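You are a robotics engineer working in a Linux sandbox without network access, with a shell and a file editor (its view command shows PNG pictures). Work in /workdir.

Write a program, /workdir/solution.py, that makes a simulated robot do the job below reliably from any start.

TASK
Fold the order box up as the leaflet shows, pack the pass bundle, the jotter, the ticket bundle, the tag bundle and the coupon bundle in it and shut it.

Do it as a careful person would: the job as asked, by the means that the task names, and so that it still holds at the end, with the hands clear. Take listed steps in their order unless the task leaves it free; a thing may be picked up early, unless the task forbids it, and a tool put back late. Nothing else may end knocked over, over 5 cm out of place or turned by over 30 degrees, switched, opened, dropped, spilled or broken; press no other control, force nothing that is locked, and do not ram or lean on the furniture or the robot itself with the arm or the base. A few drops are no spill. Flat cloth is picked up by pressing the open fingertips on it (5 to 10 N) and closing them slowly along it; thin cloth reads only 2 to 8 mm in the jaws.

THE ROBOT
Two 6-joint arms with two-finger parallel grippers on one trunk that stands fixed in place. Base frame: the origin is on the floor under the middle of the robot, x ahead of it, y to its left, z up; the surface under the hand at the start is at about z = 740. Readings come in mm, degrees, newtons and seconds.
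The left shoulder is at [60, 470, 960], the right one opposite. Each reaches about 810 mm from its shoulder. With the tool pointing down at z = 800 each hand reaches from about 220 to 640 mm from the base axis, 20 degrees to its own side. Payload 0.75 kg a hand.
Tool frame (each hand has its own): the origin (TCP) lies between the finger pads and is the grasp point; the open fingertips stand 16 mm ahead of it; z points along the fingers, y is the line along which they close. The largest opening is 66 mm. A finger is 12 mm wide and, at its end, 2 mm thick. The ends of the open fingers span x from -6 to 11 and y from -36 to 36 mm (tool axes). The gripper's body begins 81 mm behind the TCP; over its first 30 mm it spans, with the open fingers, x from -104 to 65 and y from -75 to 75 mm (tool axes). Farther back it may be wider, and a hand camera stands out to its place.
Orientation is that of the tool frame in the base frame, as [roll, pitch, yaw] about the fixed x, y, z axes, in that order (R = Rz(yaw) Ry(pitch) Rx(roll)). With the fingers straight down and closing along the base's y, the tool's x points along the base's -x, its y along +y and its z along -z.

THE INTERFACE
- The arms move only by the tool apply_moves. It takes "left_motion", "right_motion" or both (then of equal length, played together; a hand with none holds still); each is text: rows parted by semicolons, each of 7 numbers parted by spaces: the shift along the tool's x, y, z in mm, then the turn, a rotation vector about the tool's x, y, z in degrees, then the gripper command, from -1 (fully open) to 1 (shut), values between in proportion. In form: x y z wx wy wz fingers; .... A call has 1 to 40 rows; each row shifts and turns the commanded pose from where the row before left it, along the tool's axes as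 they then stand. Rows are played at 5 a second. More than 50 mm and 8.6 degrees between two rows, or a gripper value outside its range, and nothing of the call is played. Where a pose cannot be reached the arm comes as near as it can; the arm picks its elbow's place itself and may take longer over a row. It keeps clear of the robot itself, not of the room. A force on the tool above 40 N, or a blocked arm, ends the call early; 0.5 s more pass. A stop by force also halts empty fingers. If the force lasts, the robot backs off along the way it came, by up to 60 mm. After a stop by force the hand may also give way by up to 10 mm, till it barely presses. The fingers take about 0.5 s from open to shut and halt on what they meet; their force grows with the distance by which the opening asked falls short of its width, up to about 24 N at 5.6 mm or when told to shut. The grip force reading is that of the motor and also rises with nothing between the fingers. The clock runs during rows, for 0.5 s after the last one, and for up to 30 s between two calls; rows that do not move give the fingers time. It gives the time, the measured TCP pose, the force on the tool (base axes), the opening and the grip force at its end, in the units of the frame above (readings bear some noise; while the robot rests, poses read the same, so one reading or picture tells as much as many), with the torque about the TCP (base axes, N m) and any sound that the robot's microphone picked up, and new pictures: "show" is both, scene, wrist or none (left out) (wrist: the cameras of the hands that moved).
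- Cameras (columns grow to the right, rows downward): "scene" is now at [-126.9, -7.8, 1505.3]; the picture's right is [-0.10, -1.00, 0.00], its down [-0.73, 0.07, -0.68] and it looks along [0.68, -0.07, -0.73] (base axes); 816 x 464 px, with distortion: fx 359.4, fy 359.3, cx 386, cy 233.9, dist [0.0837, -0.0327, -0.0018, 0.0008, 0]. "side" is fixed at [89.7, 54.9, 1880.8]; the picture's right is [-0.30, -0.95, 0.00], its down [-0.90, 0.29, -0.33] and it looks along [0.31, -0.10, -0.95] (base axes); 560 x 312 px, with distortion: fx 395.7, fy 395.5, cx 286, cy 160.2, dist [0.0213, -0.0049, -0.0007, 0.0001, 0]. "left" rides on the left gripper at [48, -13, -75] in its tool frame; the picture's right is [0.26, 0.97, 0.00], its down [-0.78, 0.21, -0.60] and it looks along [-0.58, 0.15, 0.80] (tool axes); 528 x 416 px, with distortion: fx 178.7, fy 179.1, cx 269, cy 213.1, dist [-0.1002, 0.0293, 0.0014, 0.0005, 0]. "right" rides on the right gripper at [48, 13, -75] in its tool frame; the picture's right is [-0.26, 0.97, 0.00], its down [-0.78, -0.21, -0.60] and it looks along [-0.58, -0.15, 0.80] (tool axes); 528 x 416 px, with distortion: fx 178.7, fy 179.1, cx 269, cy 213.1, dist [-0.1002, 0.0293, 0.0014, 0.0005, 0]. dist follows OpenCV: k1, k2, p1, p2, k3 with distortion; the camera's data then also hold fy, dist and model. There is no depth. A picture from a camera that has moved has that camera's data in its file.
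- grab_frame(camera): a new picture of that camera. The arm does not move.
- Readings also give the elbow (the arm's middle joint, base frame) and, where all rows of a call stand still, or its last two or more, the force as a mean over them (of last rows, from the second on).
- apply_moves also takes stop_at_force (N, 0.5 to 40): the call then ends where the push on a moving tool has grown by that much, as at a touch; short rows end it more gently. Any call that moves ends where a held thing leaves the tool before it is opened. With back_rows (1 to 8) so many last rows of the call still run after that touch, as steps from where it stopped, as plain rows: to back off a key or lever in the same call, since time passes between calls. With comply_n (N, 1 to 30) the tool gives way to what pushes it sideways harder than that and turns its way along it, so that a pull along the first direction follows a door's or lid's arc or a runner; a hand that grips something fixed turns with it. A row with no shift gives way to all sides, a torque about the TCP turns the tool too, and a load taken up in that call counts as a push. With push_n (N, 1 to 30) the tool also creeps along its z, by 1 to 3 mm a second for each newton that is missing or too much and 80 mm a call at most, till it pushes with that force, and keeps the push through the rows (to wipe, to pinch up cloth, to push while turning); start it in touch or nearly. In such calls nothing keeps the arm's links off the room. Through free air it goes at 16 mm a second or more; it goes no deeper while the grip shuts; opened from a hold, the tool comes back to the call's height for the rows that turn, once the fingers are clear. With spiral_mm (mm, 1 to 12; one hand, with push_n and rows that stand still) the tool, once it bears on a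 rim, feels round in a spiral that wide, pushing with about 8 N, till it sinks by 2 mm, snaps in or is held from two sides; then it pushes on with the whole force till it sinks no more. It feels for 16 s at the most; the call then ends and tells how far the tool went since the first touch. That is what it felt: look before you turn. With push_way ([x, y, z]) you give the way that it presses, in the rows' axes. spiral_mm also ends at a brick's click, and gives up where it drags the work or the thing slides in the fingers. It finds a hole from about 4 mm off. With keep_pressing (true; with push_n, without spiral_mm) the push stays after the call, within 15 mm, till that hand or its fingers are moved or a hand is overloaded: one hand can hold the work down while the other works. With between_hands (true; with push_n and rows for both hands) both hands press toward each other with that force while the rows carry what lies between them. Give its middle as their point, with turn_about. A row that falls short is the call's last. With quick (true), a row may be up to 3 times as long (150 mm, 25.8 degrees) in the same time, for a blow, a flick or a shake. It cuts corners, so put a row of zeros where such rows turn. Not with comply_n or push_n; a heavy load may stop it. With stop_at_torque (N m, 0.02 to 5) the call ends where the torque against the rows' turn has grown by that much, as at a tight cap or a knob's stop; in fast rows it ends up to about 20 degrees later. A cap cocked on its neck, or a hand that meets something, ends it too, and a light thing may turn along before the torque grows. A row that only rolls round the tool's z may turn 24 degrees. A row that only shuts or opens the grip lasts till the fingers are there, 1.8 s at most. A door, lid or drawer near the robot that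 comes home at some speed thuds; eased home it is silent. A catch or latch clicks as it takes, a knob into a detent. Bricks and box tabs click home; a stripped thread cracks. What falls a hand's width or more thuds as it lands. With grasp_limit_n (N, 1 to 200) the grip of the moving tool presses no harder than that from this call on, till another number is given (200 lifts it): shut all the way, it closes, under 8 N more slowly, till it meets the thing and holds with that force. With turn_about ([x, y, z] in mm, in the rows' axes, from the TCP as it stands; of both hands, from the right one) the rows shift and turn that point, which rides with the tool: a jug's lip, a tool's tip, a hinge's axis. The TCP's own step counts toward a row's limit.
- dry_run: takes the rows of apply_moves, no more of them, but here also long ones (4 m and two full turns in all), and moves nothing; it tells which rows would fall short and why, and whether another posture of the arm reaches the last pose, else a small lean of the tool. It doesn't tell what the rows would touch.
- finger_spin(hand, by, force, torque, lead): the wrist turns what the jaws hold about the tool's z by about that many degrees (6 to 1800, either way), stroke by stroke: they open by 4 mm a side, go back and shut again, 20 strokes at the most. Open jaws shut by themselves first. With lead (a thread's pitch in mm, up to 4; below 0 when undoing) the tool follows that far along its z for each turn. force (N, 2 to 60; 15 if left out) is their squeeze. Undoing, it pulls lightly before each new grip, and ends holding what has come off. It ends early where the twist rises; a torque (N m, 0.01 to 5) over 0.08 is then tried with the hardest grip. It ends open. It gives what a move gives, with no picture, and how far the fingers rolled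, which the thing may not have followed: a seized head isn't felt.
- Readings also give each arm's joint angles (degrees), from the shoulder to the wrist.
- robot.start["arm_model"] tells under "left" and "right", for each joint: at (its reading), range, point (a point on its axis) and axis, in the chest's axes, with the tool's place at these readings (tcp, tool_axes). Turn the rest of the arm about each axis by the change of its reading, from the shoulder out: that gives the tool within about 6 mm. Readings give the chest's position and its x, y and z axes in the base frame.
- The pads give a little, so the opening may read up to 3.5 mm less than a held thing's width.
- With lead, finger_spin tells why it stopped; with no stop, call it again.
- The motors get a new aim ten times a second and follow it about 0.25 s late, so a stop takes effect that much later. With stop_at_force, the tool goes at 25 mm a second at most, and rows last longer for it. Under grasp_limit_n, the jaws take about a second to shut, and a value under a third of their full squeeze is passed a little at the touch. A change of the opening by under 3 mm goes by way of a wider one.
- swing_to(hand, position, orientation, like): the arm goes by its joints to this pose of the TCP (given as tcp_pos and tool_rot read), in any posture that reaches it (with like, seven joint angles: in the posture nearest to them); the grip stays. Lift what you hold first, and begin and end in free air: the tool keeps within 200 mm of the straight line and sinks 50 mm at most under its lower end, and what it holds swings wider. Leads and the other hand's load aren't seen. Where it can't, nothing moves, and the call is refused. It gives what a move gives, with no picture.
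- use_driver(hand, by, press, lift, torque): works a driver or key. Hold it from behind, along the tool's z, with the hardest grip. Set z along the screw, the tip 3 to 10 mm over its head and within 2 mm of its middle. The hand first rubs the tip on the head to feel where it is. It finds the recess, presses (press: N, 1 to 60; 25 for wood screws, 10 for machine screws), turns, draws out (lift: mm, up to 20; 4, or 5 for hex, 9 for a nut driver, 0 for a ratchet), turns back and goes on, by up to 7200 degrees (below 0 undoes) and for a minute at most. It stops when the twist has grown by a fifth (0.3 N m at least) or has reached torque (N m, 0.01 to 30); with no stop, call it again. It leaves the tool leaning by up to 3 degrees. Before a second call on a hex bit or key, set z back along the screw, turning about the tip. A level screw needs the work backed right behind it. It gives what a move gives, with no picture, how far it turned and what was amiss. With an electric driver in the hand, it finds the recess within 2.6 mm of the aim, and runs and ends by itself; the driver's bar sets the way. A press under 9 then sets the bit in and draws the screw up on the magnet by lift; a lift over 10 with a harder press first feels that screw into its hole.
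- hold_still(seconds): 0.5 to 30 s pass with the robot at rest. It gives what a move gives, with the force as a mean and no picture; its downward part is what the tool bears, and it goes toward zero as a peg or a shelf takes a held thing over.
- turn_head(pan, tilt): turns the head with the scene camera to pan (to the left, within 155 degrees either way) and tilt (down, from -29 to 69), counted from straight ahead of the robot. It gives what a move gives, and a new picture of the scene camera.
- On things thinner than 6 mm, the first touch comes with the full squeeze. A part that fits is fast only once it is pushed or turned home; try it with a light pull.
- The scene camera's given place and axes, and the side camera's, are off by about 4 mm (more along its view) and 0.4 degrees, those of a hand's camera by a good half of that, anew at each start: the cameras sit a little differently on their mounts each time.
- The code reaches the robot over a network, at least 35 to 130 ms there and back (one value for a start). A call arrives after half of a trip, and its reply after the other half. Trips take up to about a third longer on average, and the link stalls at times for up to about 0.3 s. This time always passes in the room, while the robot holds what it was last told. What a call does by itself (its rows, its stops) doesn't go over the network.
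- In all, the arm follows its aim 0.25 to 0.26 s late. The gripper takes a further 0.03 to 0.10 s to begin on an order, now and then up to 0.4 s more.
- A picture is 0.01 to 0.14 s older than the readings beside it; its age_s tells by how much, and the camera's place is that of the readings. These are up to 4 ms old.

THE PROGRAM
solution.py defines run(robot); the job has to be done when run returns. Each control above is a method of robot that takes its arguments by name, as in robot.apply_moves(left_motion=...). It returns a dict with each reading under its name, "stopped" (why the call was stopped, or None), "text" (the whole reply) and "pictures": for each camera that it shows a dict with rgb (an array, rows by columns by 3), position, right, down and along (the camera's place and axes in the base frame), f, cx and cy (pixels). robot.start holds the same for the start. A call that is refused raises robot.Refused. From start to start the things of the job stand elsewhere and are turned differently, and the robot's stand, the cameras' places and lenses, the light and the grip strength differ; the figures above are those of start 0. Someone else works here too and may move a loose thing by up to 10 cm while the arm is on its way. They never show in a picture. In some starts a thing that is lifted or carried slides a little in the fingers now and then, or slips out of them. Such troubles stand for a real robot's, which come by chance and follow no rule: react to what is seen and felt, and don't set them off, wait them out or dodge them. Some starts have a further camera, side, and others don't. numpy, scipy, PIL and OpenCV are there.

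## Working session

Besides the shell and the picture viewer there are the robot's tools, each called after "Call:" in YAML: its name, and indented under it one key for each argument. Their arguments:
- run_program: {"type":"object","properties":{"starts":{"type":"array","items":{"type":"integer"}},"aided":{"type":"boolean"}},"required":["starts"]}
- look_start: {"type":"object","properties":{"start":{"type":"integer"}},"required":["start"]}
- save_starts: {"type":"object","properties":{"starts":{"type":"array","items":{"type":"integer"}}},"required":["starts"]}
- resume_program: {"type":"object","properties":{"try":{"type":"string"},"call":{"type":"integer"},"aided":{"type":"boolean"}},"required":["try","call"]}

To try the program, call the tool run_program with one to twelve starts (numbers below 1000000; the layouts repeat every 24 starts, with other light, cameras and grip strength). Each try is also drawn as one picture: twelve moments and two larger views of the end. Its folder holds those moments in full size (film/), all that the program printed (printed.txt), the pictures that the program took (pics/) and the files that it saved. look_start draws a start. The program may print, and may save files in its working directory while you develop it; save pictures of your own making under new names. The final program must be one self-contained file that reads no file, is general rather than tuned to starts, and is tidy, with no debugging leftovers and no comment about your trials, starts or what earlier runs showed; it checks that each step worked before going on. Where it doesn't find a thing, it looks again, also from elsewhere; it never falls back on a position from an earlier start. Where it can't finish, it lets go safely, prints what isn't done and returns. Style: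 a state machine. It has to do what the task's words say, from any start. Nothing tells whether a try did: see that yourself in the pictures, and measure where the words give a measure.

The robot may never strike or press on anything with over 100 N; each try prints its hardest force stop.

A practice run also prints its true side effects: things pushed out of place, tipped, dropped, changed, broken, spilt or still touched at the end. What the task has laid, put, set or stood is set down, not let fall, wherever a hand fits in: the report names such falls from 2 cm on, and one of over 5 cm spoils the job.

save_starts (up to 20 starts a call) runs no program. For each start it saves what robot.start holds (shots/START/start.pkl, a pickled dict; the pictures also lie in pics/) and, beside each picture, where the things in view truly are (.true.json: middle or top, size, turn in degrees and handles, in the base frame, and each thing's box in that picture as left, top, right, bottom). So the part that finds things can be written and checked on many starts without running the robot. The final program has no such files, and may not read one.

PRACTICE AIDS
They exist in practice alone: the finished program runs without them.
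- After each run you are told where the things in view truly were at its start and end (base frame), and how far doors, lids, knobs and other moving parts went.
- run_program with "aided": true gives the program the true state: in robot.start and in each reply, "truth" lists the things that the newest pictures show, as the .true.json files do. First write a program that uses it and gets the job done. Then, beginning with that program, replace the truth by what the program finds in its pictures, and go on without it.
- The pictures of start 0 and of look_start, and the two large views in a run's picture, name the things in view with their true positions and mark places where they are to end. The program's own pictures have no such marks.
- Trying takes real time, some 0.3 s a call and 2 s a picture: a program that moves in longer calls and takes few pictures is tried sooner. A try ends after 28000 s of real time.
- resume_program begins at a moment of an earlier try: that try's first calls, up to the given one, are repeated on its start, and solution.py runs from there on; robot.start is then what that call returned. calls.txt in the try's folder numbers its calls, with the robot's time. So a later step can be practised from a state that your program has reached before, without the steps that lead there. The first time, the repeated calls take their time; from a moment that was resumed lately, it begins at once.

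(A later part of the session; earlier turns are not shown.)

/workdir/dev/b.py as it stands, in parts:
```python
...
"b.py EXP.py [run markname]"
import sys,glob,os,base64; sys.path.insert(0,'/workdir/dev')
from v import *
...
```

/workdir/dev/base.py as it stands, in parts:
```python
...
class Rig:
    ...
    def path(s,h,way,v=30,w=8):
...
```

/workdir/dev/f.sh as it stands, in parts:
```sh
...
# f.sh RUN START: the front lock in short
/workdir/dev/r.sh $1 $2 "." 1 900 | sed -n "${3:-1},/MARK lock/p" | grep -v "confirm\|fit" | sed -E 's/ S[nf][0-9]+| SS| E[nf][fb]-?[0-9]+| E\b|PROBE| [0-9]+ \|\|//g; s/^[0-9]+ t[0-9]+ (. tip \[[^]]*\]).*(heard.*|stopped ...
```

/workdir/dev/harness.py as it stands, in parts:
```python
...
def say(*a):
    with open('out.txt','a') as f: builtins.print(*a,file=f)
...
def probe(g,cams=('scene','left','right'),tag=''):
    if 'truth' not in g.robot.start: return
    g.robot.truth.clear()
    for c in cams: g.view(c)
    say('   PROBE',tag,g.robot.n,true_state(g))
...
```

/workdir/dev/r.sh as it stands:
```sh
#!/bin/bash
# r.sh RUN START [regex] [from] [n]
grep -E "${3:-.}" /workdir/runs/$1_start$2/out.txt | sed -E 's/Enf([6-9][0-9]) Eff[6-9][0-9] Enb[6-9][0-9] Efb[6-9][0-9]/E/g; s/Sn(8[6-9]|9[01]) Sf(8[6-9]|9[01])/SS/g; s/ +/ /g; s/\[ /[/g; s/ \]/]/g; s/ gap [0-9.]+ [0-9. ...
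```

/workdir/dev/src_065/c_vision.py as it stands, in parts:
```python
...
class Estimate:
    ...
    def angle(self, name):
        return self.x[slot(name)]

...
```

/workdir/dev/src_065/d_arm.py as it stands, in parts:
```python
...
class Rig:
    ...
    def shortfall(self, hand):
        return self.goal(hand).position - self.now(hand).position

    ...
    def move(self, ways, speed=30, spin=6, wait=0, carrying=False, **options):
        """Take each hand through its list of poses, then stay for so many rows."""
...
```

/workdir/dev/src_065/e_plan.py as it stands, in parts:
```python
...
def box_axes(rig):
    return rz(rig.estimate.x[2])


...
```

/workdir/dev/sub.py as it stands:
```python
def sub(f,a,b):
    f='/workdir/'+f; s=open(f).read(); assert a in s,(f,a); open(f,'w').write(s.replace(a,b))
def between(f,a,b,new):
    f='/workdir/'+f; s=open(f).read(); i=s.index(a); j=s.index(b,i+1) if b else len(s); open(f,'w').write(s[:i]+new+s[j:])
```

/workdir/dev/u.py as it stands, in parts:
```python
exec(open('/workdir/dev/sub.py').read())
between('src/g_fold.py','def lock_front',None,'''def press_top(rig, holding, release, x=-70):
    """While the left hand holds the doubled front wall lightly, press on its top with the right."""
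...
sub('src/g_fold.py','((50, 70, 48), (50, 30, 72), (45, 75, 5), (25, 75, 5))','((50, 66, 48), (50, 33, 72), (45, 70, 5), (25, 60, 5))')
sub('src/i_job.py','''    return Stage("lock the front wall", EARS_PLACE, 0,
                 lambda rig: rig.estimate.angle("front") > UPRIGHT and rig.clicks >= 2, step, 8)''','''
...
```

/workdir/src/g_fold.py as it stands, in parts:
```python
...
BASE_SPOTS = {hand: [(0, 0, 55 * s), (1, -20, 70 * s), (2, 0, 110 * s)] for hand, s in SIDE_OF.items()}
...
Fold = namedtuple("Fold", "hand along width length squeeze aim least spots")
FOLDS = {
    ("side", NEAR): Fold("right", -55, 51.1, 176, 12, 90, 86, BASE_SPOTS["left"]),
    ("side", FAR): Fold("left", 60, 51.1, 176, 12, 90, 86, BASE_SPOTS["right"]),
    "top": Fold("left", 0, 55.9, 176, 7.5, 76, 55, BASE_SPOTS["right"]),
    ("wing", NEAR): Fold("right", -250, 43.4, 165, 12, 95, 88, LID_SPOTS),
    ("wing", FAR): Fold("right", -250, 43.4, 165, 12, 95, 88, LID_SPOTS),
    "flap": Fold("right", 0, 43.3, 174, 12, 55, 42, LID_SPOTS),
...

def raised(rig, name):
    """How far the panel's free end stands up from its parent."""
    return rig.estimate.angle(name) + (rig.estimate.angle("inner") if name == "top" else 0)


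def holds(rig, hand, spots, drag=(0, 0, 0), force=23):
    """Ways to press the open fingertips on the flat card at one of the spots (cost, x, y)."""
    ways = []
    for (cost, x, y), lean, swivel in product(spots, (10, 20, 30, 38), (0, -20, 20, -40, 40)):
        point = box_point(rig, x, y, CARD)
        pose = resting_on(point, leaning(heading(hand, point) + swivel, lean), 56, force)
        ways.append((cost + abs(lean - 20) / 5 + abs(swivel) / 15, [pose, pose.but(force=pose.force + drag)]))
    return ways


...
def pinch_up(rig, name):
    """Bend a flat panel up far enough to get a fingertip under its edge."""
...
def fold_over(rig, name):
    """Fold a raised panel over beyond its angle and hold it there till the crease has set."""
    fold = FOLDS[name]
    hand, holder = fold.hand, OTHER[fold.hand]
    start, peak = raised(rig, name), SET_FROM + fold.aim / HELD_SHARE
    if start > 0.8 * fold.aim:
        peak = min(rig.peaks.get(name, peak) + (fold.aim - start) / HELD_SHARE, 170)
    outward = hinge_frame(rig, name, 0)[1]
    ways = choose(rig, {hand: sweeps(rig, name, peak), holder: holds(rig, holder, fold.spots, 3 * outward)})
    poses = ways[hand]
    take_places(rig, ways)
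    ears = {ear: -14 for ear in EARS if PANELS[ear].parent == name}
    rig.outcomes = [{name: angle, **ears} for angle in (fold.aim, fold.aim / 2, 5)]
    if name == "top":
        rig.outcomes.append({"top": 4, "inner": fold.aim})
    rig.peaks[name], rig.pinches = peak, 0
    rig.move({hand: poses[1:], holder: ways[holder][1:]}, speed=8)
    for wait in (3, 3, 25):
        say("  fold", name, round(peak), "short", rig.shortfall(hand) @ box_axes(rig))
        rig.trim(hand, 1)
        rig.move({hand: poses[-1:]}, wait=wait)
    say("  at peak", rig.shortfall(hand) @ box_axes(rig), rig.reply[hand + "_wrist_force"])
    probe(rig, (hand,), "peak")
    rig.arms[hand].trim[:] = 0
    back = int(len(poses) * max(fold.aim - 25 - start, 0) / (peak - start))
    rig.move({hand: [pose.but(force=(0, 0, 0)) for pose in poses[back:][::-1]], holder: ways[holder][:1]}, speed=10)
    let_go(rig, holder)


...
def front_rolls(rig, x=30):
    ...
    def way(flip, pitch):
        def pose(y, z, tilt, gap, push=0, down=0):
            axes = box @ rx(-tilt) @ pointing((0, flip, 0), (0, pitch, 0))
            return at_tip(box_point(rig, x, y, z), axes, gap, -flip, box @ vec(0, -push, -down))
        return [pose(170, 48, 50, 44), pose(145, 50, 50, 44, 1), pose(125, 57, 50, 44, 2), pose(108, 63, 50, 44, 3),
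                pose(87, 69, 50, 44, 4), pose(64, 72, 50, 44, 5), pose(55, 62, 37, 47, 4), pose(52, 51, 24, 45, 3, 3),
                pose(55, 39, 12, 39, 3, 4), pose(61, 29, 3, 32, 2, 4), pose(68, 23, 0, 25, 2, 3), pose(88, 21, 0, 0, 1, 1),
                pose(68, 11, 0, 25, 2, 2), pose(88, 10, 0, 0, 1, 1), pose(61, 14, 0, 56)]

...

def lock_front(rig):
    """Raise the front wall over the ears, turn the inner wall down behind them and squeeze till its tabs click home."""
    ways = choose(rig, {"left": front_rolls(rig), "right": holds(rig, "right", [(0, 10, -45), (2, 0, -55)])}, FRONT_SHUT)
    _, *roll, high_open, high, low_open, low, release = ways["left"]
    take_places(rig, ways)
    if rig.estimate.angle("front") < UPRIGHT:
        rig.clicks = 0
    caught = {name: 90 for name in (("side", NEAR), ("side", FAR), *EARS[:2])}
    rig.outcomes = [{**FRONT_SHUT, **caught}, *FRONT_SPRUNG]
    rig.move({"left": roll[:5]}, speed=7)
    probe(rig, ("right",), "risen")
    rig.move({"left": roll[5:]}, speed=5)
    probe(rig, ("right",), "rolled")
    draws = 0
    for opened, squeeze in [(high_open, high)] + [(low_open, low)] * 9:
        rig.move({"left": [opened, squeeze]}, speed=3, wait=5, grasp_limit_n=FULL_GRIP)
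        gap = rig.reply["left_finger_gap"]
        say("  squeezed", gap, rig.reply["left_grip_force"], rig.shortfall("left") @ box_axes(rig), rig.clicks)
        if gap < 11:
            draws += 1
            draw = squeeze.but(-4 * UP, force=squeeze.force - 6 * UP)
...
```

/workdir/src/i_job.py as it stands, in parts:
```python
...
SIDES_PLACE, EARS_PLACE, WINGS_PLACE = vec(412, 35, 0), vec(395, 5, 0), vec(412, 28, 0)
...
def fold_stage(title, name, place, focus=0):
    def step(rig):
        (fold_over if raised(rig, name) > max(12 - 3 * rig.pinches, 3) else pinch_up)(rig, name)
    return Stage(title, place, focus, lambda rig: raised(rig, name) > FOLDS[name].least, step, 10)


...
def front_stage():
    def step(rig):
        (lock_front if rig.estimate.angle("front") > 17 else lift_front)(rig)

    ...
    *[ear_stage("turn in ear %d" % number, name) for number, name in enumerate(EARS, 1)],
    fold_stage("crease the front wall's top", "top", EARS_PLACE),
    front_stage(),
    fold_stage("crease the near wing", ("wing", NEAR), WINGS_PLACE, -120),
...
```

Call:
resume_program:
  try: "066_start41"
  call: 212
  aided: true

```text
start 41: the program ran to its end; ended at 490 s after 54 calls; force stops 0; side effects: none; picture: runs/068_start41/film.png
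truly, at the start (base frame, mm): order box middle [353.0, -62.0, 741.0], turned -167.0 degrees; pass bundle middle [361.0, 237.0, 748.0], turned -36.0 degrees; order box inside top [354.0, -64.0, 743.0], turned -167.0 degrees; jotter middle [580.0, 319.0, 748.0], turned 22.0 degrees; ticket bundle middle [255.0, -612.0, 748.0], turned -95.0 degrees; tag bundle middle [329.0, -493.0, 748.0], turned -162.0 degrees; coupon bundle middle [516.0, -464.0, 748.0], turned 170.0 degrees; order box front wall middle [328.0, 52.0, 741.0], turned to -0.0 degrees (shut 90.0, open 0.0); order box wall top middle [322.0, 80.0, 741.0], turned to -0.0 degrees (shut 90.0, open 0.0); order box inner wall middle [316.0, 108.0, 741.0], turned to -0.0 degrees (shut 90.0, open 0.0); order box left front ear middle [447.0, 79.0, 741.0], turned to -0.0 degrees (shut 90.0, open 0.0); order box right front ear middle [209.0, 26.0, 741.0], turned to -0.0 degrees (shut 90.0, open 0.0); order box left side middle [473.0, -36.0, 741.0], turned to 0.0 degrees (shut 90.0, open 0.0); order box lid middle [403.0, -286.0, 741.0], turned to 0.0 degrees (shut 90.0, open 0.0); order box right lid wing middle [295.0, -314.0, 741.0], turned to 0.0 degrees (shut 90.0, open 0.0); order box right side middle [234.0, -89.0, 741.0], turned to 0.0 degrees (shut 90.0, open 0.0)
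truly, at the end (base frame, mm): order box middle [397.0, -2.0, 742.0], turned -179.0 degrees; pass bundle middle [366.0, 326.0, 748.0], turned -24.0 degrees; order box inside top [397.0, -3.0, 743.0], turned -179.0 degrees; jotter middle [580.0, 319.0, 748.0], turned 22.0 degrees; ticket bundle middle [255.0, -612.0, 748.0], turned -95.0 degrees; tag bundle middle [329.0, -493.0, 748.0], turned -162.0 degrees; coupon bundle middle [516.0, -464.0, 748.0], turned 170.0 degrees; order box lid flap middle [405.0, -338.0, 742.0], turned to 0.3 degrees (shut 90.0, open 0.0); order box right lid wing middle [290.0, -237.0, 742.0], turned to 0.3 degrees (shut 90.0, open 0.0); order box lid middle [402.0, -231.0, 741.0], turned to 0.0 degrees (shut 90.0, open 0.0); small scale tare button middle [414.0, 765.0, 889.0], slid to -0.0 (shut 0.0, open 2.0); order box left lid wing middle [514.0, -232.0, 742.0], turned to 0.5 degrees (shut 90.0, open 0.0); order box right back ear middle [330.0, -96.0, 768.0], turned to 81.2 degrees (shut 90.0, open 0.0); order box back wall middle [399.0, -119.0, 742.0], turned to -0.0 degrees (shut 90.0, open 0.0); order box wall top middle [394.0, 87.0, 793.0], turned to 78.1 degrees (shut 90.0, open 0.0); order box right front ear middle [327.0, 85.0, 768.0], turned to 89.6 degrees (shut 90.0, open 0.0)
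truly, parts that move: order box front wall turns from 90 (shut) to 0 (open) degrees: -0 at the start, -0.2 to 90.6 on the way, 89.6 at the end; order box wall top turns from 90 (shut) to 0 (open) degrees: -0 at the start, -0 to 79.5 on the way, 78.1 at the end; order box inner wall turns from 90 (shut) to 0 (open) degrees: -0 at the start, -0 to 123.9 on the way, 100.9 at the end; order box left front ear turns from 90 (shut) to 0 (open) degrees: -0 at the start, -70.7 to 142.8 on the way, 89.6 at the end; order box right front ear turns from 90 (shut) to 0 (open) degrees: -0 at the start, -55.1 to 146.7 on the way, 89.6 at the end; order box left side turns from 90 (shut) to 0 (open) degrees: 0 at the start, 0 to 158.7 on the way, 88.8 at the end; order box lid turns from 90 (shut) to 0 (open) degrees: 0 at the start, -0.1 to 0.1 on the way, 0 at the end; order box right lid wing turns from 90 (shut) to 0 (open) degrees: 0 at the start, 0 to 0.3 on the way, 0.3 at the end
```

```bash
cd /workdir && dev/r.sh 068 41 "." 1 900 | grep -v "confirm\|choose" | sed -E 's/ S[nf][0-9]+| SS| E[nf][fb]-?[0-9]+| E\b|PROBE//g' | cut -c1-170
```

```text
  lifted 218 || (399 8 2) F53 T8 I40
 fit [96.4 96.3] [580, 577] (399 2 1.2) F26 T6 I60 || (399 8 2) F26 T8 I55
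  risen 230 || (400 7 2) F90 T11 I69
231 t437 l tip [31.9 74.5 30.1] err [1.9 -1.5 1.8] 3.7 F [6.6 -6.1 1.3] gap 35.3 1.5 stopped in row 10 (left hand): the held thing left the tool; the comma 
  rolled 233 || (397 5 2) F90 T21 I119
 squeezed 12.0 19.8 [2.3 5.4 -6.1] 0
 squeezed 8.2 29.6 [2.7 3.3 -3.9] 0
  eased 238 || (398 11 3) F90 T51 I122
 squeezed 8.2 32.5 [5.5 -0. 5.] 0
  seat 245 || (394 8 2) F90 T61 I118
  seat 247 || (395 8 2) F90 T68 I112
  seat 249 || (395 8 2) F90 T71 I109
  seat 251 || (395 7 2) F90 T79 I101
252 t471 r tip [0.8 -58.6 70.6] err [0.3 -2.2 -3.8] 0.4 F [-3.6 -4.9 1.5] gap 55.9 0.1 ['heard: click, click']
  eased 254 || (395 6 2) F90 T78 I101
 clicks 2
 fit [98. 73.5 73.6 94.9 65.] [671, 149, 151, 604, -31] (396 -7 0.8) F91 T71 I99 || (397 -2 1) F90 T78 I101
== MARK lock the front wall call 265 t 484.2 (396 -7 0.8) F90 T84 I96 || (397 -2 1) F90 T78 I101
```

```bash
cd /workdir && cp -r src dev/src_068 && cat > /tmp/p.py <<'EOF'
import sys; sys.path.insert(0,'/workdir/dev')
from sub import *
sub('src/g_fold.py','''    "top": Fold("left", 0, 55.9, 176, 7.5, 76, 55, BASE_SPOTS["right"]),
''','''    "top": Fold("left", 0, 55.9, 176, 7.5, 76, 55, BASE_SPOTS["right"]),
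    "front": Fold("left", 20, 106.5, 195, 0, 53, 35, BASE_SPOTS["right"]),
''')
between('src/g_fold.py','def raised','def holds','''def raised(rig, name):
    """How far the panel's free end stands up from its parent; that of the front wall is the inner wall's edge."""
    beyond = (rig.estimate.angle("top") + rig.estimate.angle("inner")) / 2 if name == "front" else 0
    return rig.estimate.angle(name) + beyond


''')
sub('src/g_fold.py','''    if name == "top":
        rig.outcomes.append({"top": 4, "inner": fold.aim})
''','''    if name == "front":
        rig.outcomes = [{"front": front, "top": top} for front, top in ((48, 8), (25, 8), (3, 8), (3, 50), (45, 40))]
''')
sub('src/g_fold.py','''        return [pose(170, 48, 50, 44), pose(145, 50, 50, 44, 1), pose(125, 57, 50, 44, 2), pose(108, 63, 50, 44, 3),
                pose(87, 69, 50, 44, 4), pose(64, 72, 50, 44, 5), pose(55, 62, 37, 47, 4), pose(52, 51, 24, 45, 3, 3),
''','''        return [pose(190, 48, 50, 44), pose(143, 52, 50, 44, 1), pose(125, 64, 50, 44, 2), pose(108, 70, 50, 44, 3),
                pose(91, 72, 50, 44, 4), pose(84, 71, 50, 44, 13, 3), pose(76, 66, 50, 44, 10, 4),
                pose(64, 68, 50, 44, 6, 3), pose(55, 62, 37, 47, 4, 2), pose(52, 51, 24, 45, 3, 3),
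''')
sub('src/g_fold.py','''    rig.move({"left": roll[:5]}, speed=7)
    probe(rig, ("right",), "risen")
    rig.move({"left": roll[5:]}, speed=5)
''','''    rig.move({"left": roll[:4]}, speed=7)
    probe(rig, ("right",), "risen")
    for pose in roll[4:]:
        rig.move({"left": [pose]}, speed=4)
        say(rig.shortfall("left") @ box_axes(rig), np.array(rig.reply["left_wrist_force"]) @ box_axes(rig))
        probe(rig, ("right",), "roll")
''')
sub('src/i_job.py','''    fold_stage("crease the front wall's top", "top", EARS_PLACE),
''','''    fold_stage("raise the front wall", "front", EARS_PLACE),
''')
sub('src/i_job.py','''        (fold_over if raised(rig, name) > max(12 - 3 * rig.pinches, 3) else pinch_up)(rig, name)
''','''        if raised(rig, name) * max(FOLDS[name].width / 51, 1) > max(12 - 3 * rig.pinches, 3):
            fold_over(rig, name)
        else:
            pinch_up(rig, "top" if name == "front" else name)
''')
sub('src/i_job.py','(lock_front if rig.estimate.angle("front") > 17 else lift_front)(rig)','lock_front(rig)')
sub('dev/part.py','COUNT=1','COUNT=2')
EOF
python3 /tmp/p.py; python3 dev/b.py part.py 066:41 176
```

```text
resume 066_start41 176
```

Call:
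resume_program:
  try: "066_start41"
  call: 176
  aided: true

```text
start 41: the program ran to its end; ended at 529 s after 120 calls; force stops 1, the hardest at 42 N; side effects: none; picture: runs/069_start41/film.png
truly, at the start (base frame, mm): order box middle [353.0, -62.0, 741.0], turned -167.0 degrees; pass bundle middle [361.0, 237.0, 748.0], turned -36.0 degrees; order box inside top [354.0, -64.0, 743.0], turned -167.0 degrees; jotter middle [580.0, 319.0, 748.0], turned 22.0 degrees; ticket bundle middle [255.0, -612.0, 748.0], turned -95.0 degrees; tag bundle middle [329.0, -493.0, 748.0], turned -162.0 degrees; coupon bundle middle [516.0, -464.0, 748.0], turned 170.0 degrees; order box front wall middle [328.0, 52.0, 741.0], turned to -0.0 degrees (shut 90.0, open 0.0); order box wall top middle [322.0, 80.0, 741.0], turned to -0.0 degrees (shut 90.0, open 0.0); order box inner wall middle [316.0, 108.0, 741.0], turned to -0.0 degrees (shut 90.0, open 0.0); order box left front ear middle [447.0, 79.0, 741.0], turned to -0.0 degrees (shut 90.0, open 0.0); order box right front ear middle [209.0, 26.0, 741.0], turned to -0.0 degrees (shut 90.0, open 0.0); order box left side middle [473.0, -36.0, 741.0], turned to 0.0 degrees (shut 90.0, open 0.0); order box lid middle [403.0, -286.0, 741.0], turned to 0.0 degrees (shut 90.0, open 0.0); order box right lid wing middle [295.0, -314.0, 741.0], turned to 0.0 degrees (shut 90.0, open 0.0); order box right side middle [234.0, -89.0, 741.0], turned to 0.0 degrees (shut 90.0, open 0.0)
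truly, at the end (base frame, mm): order box middle [402.0, -4.0, 741.0], turned -178.0 degrees; pass bundle middle [366.0, 326.0, 748.0], turned -24.0 degrees; order box inside top [403.0, -6.0, 743.0], turned -178.0 degrees; jotter middle [580.0, 319.0, 748.0], turned 22.0 degrees; ticket bundle middle [255.0, -612.0, 748.0], turned -95.0 degrees; tag bundle middle [329.0, -493.0, 748.0], turned -162.0 degrees; coupon bundle middle [516.0, -464.0, 748.0], turned 170.0 degrees; order box lid flap middle [412.0, -341.0, 742.0], turned to 0.3 degrees (shut 90.0, open 0.0); order box right lid wing middle [297.0, -240.0, 742.0], turned to 0.2 degrees (shut 90.0, open 0.0); order box lid middle [409.0, -233.0, 741.0], turned to -0.0 degrees (shut 90.0, open 0.0); small scale tare button middle [414.0, 765.0, 889.0], slid to -0.0 (shut 0.0, open 2.0); order box left lid wing middle [521.0, -233.0, 742.0], turned to 0.5 degrees (shut 90.0, open 0.0); order box right back ear middle [337.0, -98.0, 767.0], turned to 81.3 degrees (shut 90.0, open 0.0); order box back wall middle [406.0, -121.0, 741.0], turned to 0.0 degrees (shut 90.0, open 0.0); order box wall top middle [400.0, 85.0, 792.0], turned to 91.4 degrees (shut 90.0, open 0.0); order box right front ear middle [333.0, 83.0, 767.0], turned to 89.6 degrees (shut 90.0, open 0.0)
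truly, parts that move: order box front wall turns from 90 (shut) to 0 (open) degrees: -0 at the start, -0.2 to 93.5 on the way, 89.5 at the end; order box wall top turns from 90 (shut) to 0 (open) degrees: -0 at the start, -0 to 94.1 on the way, 91.4 at the end; order box inner wall turns from 90 (shut) to 0 (open) degrees: -0 at the start, -0 to 120.8 on the way, 87.8 at the end; order box left front ear turns from 90 (shut) to 0 (open) degrees: -0 at the start, -70.7 to 142.8 on the way, 89.6 at the end; order box right front ear turns from 90 (shut) to 0 (open) degrees: -0 at the start, -55.1 to 146.7 on the way, 89.6 at the end; order box left side turns from 90 (shut) to 0 (open) degrees: 0 at the start, 0 to 158.7 on the way, 89.8 at the end; order box lid turns from 90 (shut) to 0 (open) degrees: 0 at the start, -0.1 to 0.1 on the way, -0 at the end; order box right lid wing turns from 90 (shut) to 0 (open) degrees: 0 at the start, 0 to 0.3 on the way, 0.2 at the end
```

```bash
cd /workdir && dev/r.sh 069 41 "." 1 900 | grep -v "confirm\|choose" | sed -E 's/ S[nf][0-9]+| SS| E[nf][fb]-?[0-9]+| E\b|PROBE//g' | cut -c1-170 | head -70
```

```text
 pinch top [-0.3 -0.5 -0.1] tq 0.35
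 pinched [-0.3 -2.9 0.3] 60.5 7.3
 tipped 56.9 7.1
  tipped 182 || (398 11 2) T26 I19
 fit [97.6] [551] (398 3 1.4) T10 || (398 8 2) T7 I3
 fold front 95 short [-0.1 2.2 -0.6]
 fold front 95 short [1.2 1. 0.4]
 fold front 95 short [1.4 0.5 0.]
 at peak [1.1 1.4 -1.2] [-1.0, 0.6, -0.1]
  peak 195 || (398 7 2) F81 T19 I11
 fit [94.9 94.9 94.9 95.4 95.] [512, 513, 513, 523, 516] (397 4 1.7) F37 T17 || (397 9 2) F37 T11 I6
== MARK raise the front wall call 201 t 387.7 (397 4 1.7) F37 T17 || (397 9 2) F37 T11 I6
  risen 206 || (397 8 2) F90 T14 I7
[9. 16.5 -3.9] [0.9 9.1 3.3]
  roll 208 || (397 8 2) F91 T36 I16
[9.9 13.7 -7.7] [-10. 13.6 15.1]
  roll 210 || (397 8 2) F92 T39 I16
[6.9 4.1 -2.7] [-10.7 13.9 12.9]
  roll 212 || (398 7 2) F94 T41 I16
[4. 3.6 -0.2] [-2.3 5.2 1.3]
  roll 214 || (398 7 2) F93 T61 I15
[0.5 4.5 -8.3] [-10.4 14.6 15.4]
  roll 216 || (398 6 2) F93 T60 I23
[0.1 6.2 -16.5] [-12.9 16.4 23.4]
  roll 218 || (398 6 2) F92 T51 I40
[-0.2 8.9 -24.8] [-13.9 18.3 29.1]
  roll 220 || (398 6 1) F92 T42 I53
  rolled 221 || (398 6 1) F92 T42 I53
 squeezed 27.6 32.5 [-0.9 15.3 -33.] 0
223 t412 l tip [32.9 72.2 50.8] err [2.4 -15.2 41.] 3.5 F [7. -5.6 2.3] gap 31.7 3.4 stopped in row 3 (left hand): the force on the tool passed its limit a 
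 TROUBLE 223 work stopped in row 3 (left hand): the force on the tool passed its limit at 42 N (the readings are from after the stop); the commanded pose is now the measu
 fit [86.6 83.9 89.8 90.6 90.6] [414, 342, 465, 479, 479] (400 -2 0.5) F51 T53 I12 || (398 4 1) F53 T30 I34
  risen 240 || (398 4 1) F79 T32 I34
[13.4 19.1 -2.] [-4.3 10.8 5.7]
  roll 242 || (398 4 1) F91 T30 I34
[11. 11.9 -2.] [-7.4 13.4 10.6]
  roll 244 || (398 3 1) F91 T34 I36
[7.2 2. 2.2] [-8.5 13.1 8.7]
  roll 246 || (399 2 1) F91 T37 I38
[5.1 2.8 3.8] [-3. 6.1 0.4]
  roll 248 || (400 2 0) F91 T44 I48
[3.5 2.7 1.2] [-7.6 8.7 4.7]
  roll 250 || (400 1 0) F91 T52 I52
[3. 3.3 -0.2] [-4.5 5.3 4.4]
  roll 252 || (400 1 0) F91 T58 I61
253 t447 l tip [26.3 74.4 27.1] err [-3.4 -2.2 -1.2] 1.8 F [7.5 -8.8 0.6] gap 32.6 1.3 stopped in row 2 (left hand): the held thing left the tool; the comman 
[4.8 1.8 1.5] [-5.4 4.9 1.8]
  roll 255 || (399 1 0) F87 T56 I86
  rolled 256 || (399 1 0) F87 T56 I86
 squeezed 8.2 25.9 [4.3 3.7 -4.] 0
  eased 260 || (401 9 1) F90 T54 I115
 squeezed 8.2 24.9 [3.1 2. -2.4] 0
  seat 267 || (402 2 1) F90 T61 I119
  seat 269 || (402 1 1) F90 T62 I117
270 t472 r tip [-74.7 82.2 53.4] err [-1.9 -2.4 -3.3] 0.7 F [4.8 10. 29.2] gap 0.0 26.1 ['heard: click, click']
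  seat 271 || (402 2 1) F90 T84 I97
  freed 273 || (403 2 1) F91 T89 I91
[2.0, 5.2, 32.2] [2. 3.4 4.7]
  held 275 || (403 2 2) F90 T94 I86
[1.5, 3.6, 32.8] [2.2 3.7 4.7]
  held 277 || (402 2 2) F90 T94 I86
[1.7, 2.5, 33.2] [2.3 3.9 4.8]
  held 279 || (402 1 2) F90 T94 I86
[0.9, 2.8, 33.5] [2.7 4.1 4.8]
  held 281 || (402 1 2) F90 T94 I86
  eased 284 || (402 6 2) F90 T91 I88
 clicks 2
 fit [96.1 93.2 92.7 93.8 63.4] [677, 564, 546, 581, -64] (402 -9 1.0) F91 T71 I98 || (402 -4 2) F90 T91 I88
== MARK lock the front wall call 295 t 523.7 (402 -9 1.0) F90 T84 I96 || (402 -4 2) F90 T91 I88
```

```bash
cd /workdir && ls src dev && wc -l src/* && diff -rq src dev/src_068; cat dev/src_068/a_geom.py dev/src_068/b_box.py
```

```text
dev:
b.py
base.py
bt.py
e1.py
e10.py
e11.py
e12.py
e13.py
e14.py
e15.py
e16.py
e17.py
e18.py
e19.py
e2.py
e20.py
e21.py
e22.py
e23.py
e24.py
e3.py
e4.py
e5.py
e6.py
e7.py
e8.py
e9.py
f.sh
fake.py
final.py
fit1.py
fit2.pkl
fit2.py
fit3.py
fit4.py
fit5.py
fit6.py
fit7.py
full.py
g.sh
harness.py
kin.py
l.py
m.py
mosaic.py
o.sh
off.py
old_e_steps.py
p1.py
part.py
ps.py
q.sh
r.sh
s.sh
src_055
src_056
src_059
src_065
src_068
src_old
sub.py
t1.py
t10.py
t11.py
t12.py
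t13.py
t14.py
t15.py
t16.py
t17.py
t18.py
t19.py
t2.py
t20.py
t21.py
t3.py
t4.py
t5.py
t6.py
t7.py
t8.py
t9.py
u.py
v.py
w.py

src:
0_head.txt
a_geom.py
b_box.py
c_vision.py
c_wbundles.py
d_arm.py
e_plan.py
f_steps.py
g_fold.py
g_pack.py
h_lid.py
i_job.py
    6 src/0_head.txt
  104 src/a_geom.py
  100 src/b_box.py
  288 src/c_vision.py
   81 src/c_wbundles.py
  200 src/d_arm.py
  158 src/e_plan.py
  180 src/f_steps.py
  327 src/g_fold.py
  275 src/g_pack.py
  130 src/h_lid.py
  164 src/i_job.py
 2013 total
Files src/g_fold.py and dev/src_068/g_fold.py differ
Files src/i_job.py and dev/src_068/i_job.py differ
import re
from collections import Counter, namedtuple
from itertools import product

import cv2
import numpy as np
from scipy.fft import irfft2, next_fast_len, rfft2
from scipy.ndimage import map_coordinates
from scipy.spatial.distance import cdist
from scipy.spatial.transform import Rotation

# ---------------------------------------------------------------- geometry
# Lengths are in mm, angles in degrees, forces in newtons.

HANDS = ("left", "right")
TABLE = 740.0
RAD = np.pi / 180


def vec(*values):
    return np.array(values, float)


def unit(v):
    return v / (np.linalg.norm(v, axis=-1, keepdims=True) + 1e-12)


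def turn(rotvec):
    """Rotation matrix of a rotation vector."""
    return cv2.Rodrigues(np.asarray(rotvec, float) * RAD)[0]


def rotvec(matrix):
    return Rotation.from_matrix(matrix).as_rotvec() / RAD


def rx(angle):
    return turn([angle, 0, 0])


def ry(angle):
    return turn([0, angle, 0])


def rz(angle):
    return turn([0, 0, angle])


def wrap(angle, period=360):
    return (angle + period / 2) % period - period / 2


UP = vec(0, 0, 1)
DOWN = ry(180)

# -------------------------------------------------------------- kinematics

SHOULDER = {"left": vec(60, 470, 960), "right": vec(60, -470, 960)}
UPPER_ARM, FOREARM, HAND, ELBOW_OFFSET = 305.94, 300.0, 199.7, 11.31
FINGER_TIP = 16.0
WIDEST = 66.0


def chain(hand, q):
    """TCP, tool axes, and a point on each joint's axis with its direction."""
    shoulder = SHOULDER[hand]
    waist = rz(q[0])
    elbow = shoulder + waist @ ry(q[1] + ELBOW_OFFSET)[:, 2] * UPPER_ARM
    fore = waist @ ry(q[1] + q[2])
    wrist = elbow + fore[:, 2] * FOREARM
    rolled = fore @ rz(q[3])
    tool = rolled @ ry(q[4]) @ rz(q[5])
    points = np.array([shoulder, shoulder, elbow, wrist, wrist, wrist])
    axes = np.array([UP, waist[:, 1], waist[:, 1], fore[:, 2], rolled[:, 1], tool[:, 2]])
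    return wrist + tool[:, 2] * HAND, tool, points, axes


def joint_angles(hand, position, axes):
    """Inverse kinematics with the elbow up and the wrist not flipped."""
    d = position - axes[:, 2] * HAND - SHOULDER[hand]
    span = min(np.linalg.norm(d), UPPER_ARM + FOREARM - 0.2)
    waist = np.arctan2(d[1], d[0]) / RAD
    lean = np.arctan2(np.hypot(d[0], d[1]), d[2])
    lean -= np.arccos((UPPER_ARM**2 + span**2 - FOREARM**2) / (2 * UPPER_ARM * span))
    bend = np.pi - np.arccos((UPPER_ARM**2 + FOREARM**2 - span**2) / (2 * UPPER_ARM * FOREARM))
    m = (rz(waist) @ ry((lean + bend) / RAD)).T @ axes
    wrist = vec(np.arctan2(m[1, 2], m[0, 2]), np.arccos(np.clip(m[2, 2], -1, 1)),
                np.arctan2(m[2, 1], -m[2, 0])) / RAD
    return np.r_[waist, lean / RAD - ELBOW_OFFSET, bend / RAD + ELBOW_OFFSET, wrist]


def reach_margin(hand, position, axes):
    """How far (roughly in degrees) a pose lies inside the arm's limits."""
    q = joint_angles(hand, position, axes)
    span = np.linalg.norm(position - axes[:, 2] * HAND - SHOULDER[hand])
    return min((604 - span) / 3, 70 - q[1], q[1] + 104, 178 - q[2], 126 - q[4], q[4] - 5,
               175 - abs(q[3]), 175 - abs(q[5]))


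def read_pose(reply, hand):
    axes = Rotation.from_euler("xyz", reply[hand + "_tool_rot"], degrees=True).as_matrix()
    return np.array(reply[hand + "_tcp_pos"], float), axes


# ------------------------------------------------------------ the box model
# Box frame: the origin lies on the table under the middle of the base,
# X points to the far side wall, Y to the front wall, Z up.

CARD = 3.0
SIDE_X, WALL_Y, EAR_Y, WALL_HEIGHT = 96.5, 91.5, 88.0, 51.0
TOP_Y, INNER_Y, INNER_END = 142.5, 149.2, 198.4
LID_Y, WING_X, WING_END, FLAP_Y, FLAP_END = -142.6, 91.8, 135.2, -315.7, -359.0
NEAR, FAR = -1, 1
FRONT, BACK = 1, -1


class Panel:
    """A convex piece of the blank, hinged to its parent."""

    def __init__(self, parent, hinge, outward, outline):
        self.parent = parent
        self.hinge = vec(*hinge, 0)
        self.axis = np.cross(vec(*outward, 0), UP)
        self.corners = np.array(outline, float)
        self.sides = np.roll(self.corners, -1, 0) - self.corners
        normals = unit(self.sides[:, ::-1] * [1, -1])
        self.normals = normals * np.sign(normals[0] @ (self.corners[0] - self.corners.mean(0)))
        self.limits = (self.normals * self.corners).sum(1)
        spans = [np.linspace(a, b, 2 + int((b - a) / 15)) for a, b in zip(self.corners.min(0), self.corners.max(0))]
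        grid = np.stack(np.meshgrid(*spans, [0]), -1).reshape(-1, 3)
        self.grid = grid[self.contains(grid, 4)]

    def contains(self, points, margin=0.0):
        return (points[..., :2] @ self.normals.T < self.limits + margin).all(-1)


def make_panels():
    def both(*half):
        return list(half) + [(-x, y) for x, y in half[::-1]]

    panels = {
        "base": Panel(None, (0, 0), (0, 1), both((SIDE_X, -WALL_Y), (SIDE_X, WALL_Y))),
        "front": Panel("base", (0, WALL_Y), (0, 1), both((97.5, WALL_Y), (97.5, TOP_Y))),
        "top": Panel("front", (0, TOP_Y), (0, 1), both((93.5, TOP_Y), (93.5, INNER_Y))),
        "inner": Panel("top", (0, INNER_Y), (0, 1), both((93.6, INNER_Y), (91.1, INNER_END))),
        "back": Panel("base", (0, -WALL_Y), (0, -1), both((97.5, -WALL_Y), (97.5, LID_Y))),
        "lid": Panel("back", (0, LID_Y), (0, -1), both((WING_X, LID_Y), (WING_X, FLAP_Y))),
        "flap": Panel("lid", (0, FLAP_Y), (0, -1), both((87.2, FLAP_Y), (76.2, FLAP_END))),
    }
    side = [(SIDE_X, -EAR_Y), (147.6, -EAR_Y), (147.6, EAR_Y), (SIDE_X, EAR_Y)]
    ear = [(99.6, EAR_Y), (145.7, EAR_Y), (145.7, 128.5), (135, 147.6), (99.6, 147.6)]
    wing = [(WING_X, -145), (113.8, -161.2), (127.3, -179.7), (WING_END, -197),
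            (WING_END, -293.4), (WING_X, -309.7)]
    for s in (NEAR, FAR):
        panels["side", s] = Panel("base", (s * SIDE_X, 0), (s, 0), [(s * x, y) for x, y in side])
        panels["wing", s] = Panel("lid", (s * WING_X, 0), (s, 0), [(s * x, y) for x, y in wing])
        for e in (FRONT, BACK):
            panels["ear", s, e] = Panel(("side", s), (0, e * EAR_Y), (0, e),
                                        [(s * x, e * y) for x, y in ear])
    return panels


PANELS = make_panels()
NAMES = list(PANELS)


def panel_frames(place, angles):
    """For each panel the axes and origin that carry its flat drawing into the room."""
    frames = {"base": (rz(place[2]), vec(place[0], place[1], TABLE + CARD / 2))}
    for name, angle in zip(NAMES[1:], angles):
        panel = PANELS[name]
        axes, origin = frames[panel.parent]
        folded = axes @ turn(panel.axis * angle)
        frames[name] = folded, origin + (axes - folded) @ panel.hinge
    return frames


def make_rim():
    """Points along all panels' edges: panel number, place and outward normal."""
    rim = []
    for number, panel in enumerate(PANELS.values()):
        for corner, side, normal in zip(panel.corners, panel.sides, panel.normals):
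            length = np.linalg.norm(side)
            for along in np.linspace(3, length - 3, int(length / 6) if length > 12 else 0):
                rim.append([number, *(corner + side * along / length), 0, *normal, 0])
    rim = np.array(rim)
    return rim[:, 0].astype(int), rim[:, 1:4], rim[:, 4:]


RIM_PANEL, RIM_POINT, RIM_NORMAL = make_rim()


def card_depth(frames, eye, rays):
    """Distance along each ray to the nearest panel (inf where it meets none)."""
    depth = np.full(len(rays), np.inf)
    for name, (axes, origin) in frames.items():
        start, way = (eye - origin) @ axes, rays @ axes
        for face in (-CARD / 2, CARD / 2):
            distance = (face - start[2]) / (way[:, 2] + 1e-9)
            hit = (distance > 0) & PANELS[name].contains(start + distance[:, None] * way)
            depth = np.where(hit, np.minimum(depth, distance), depth)
    return depth
```

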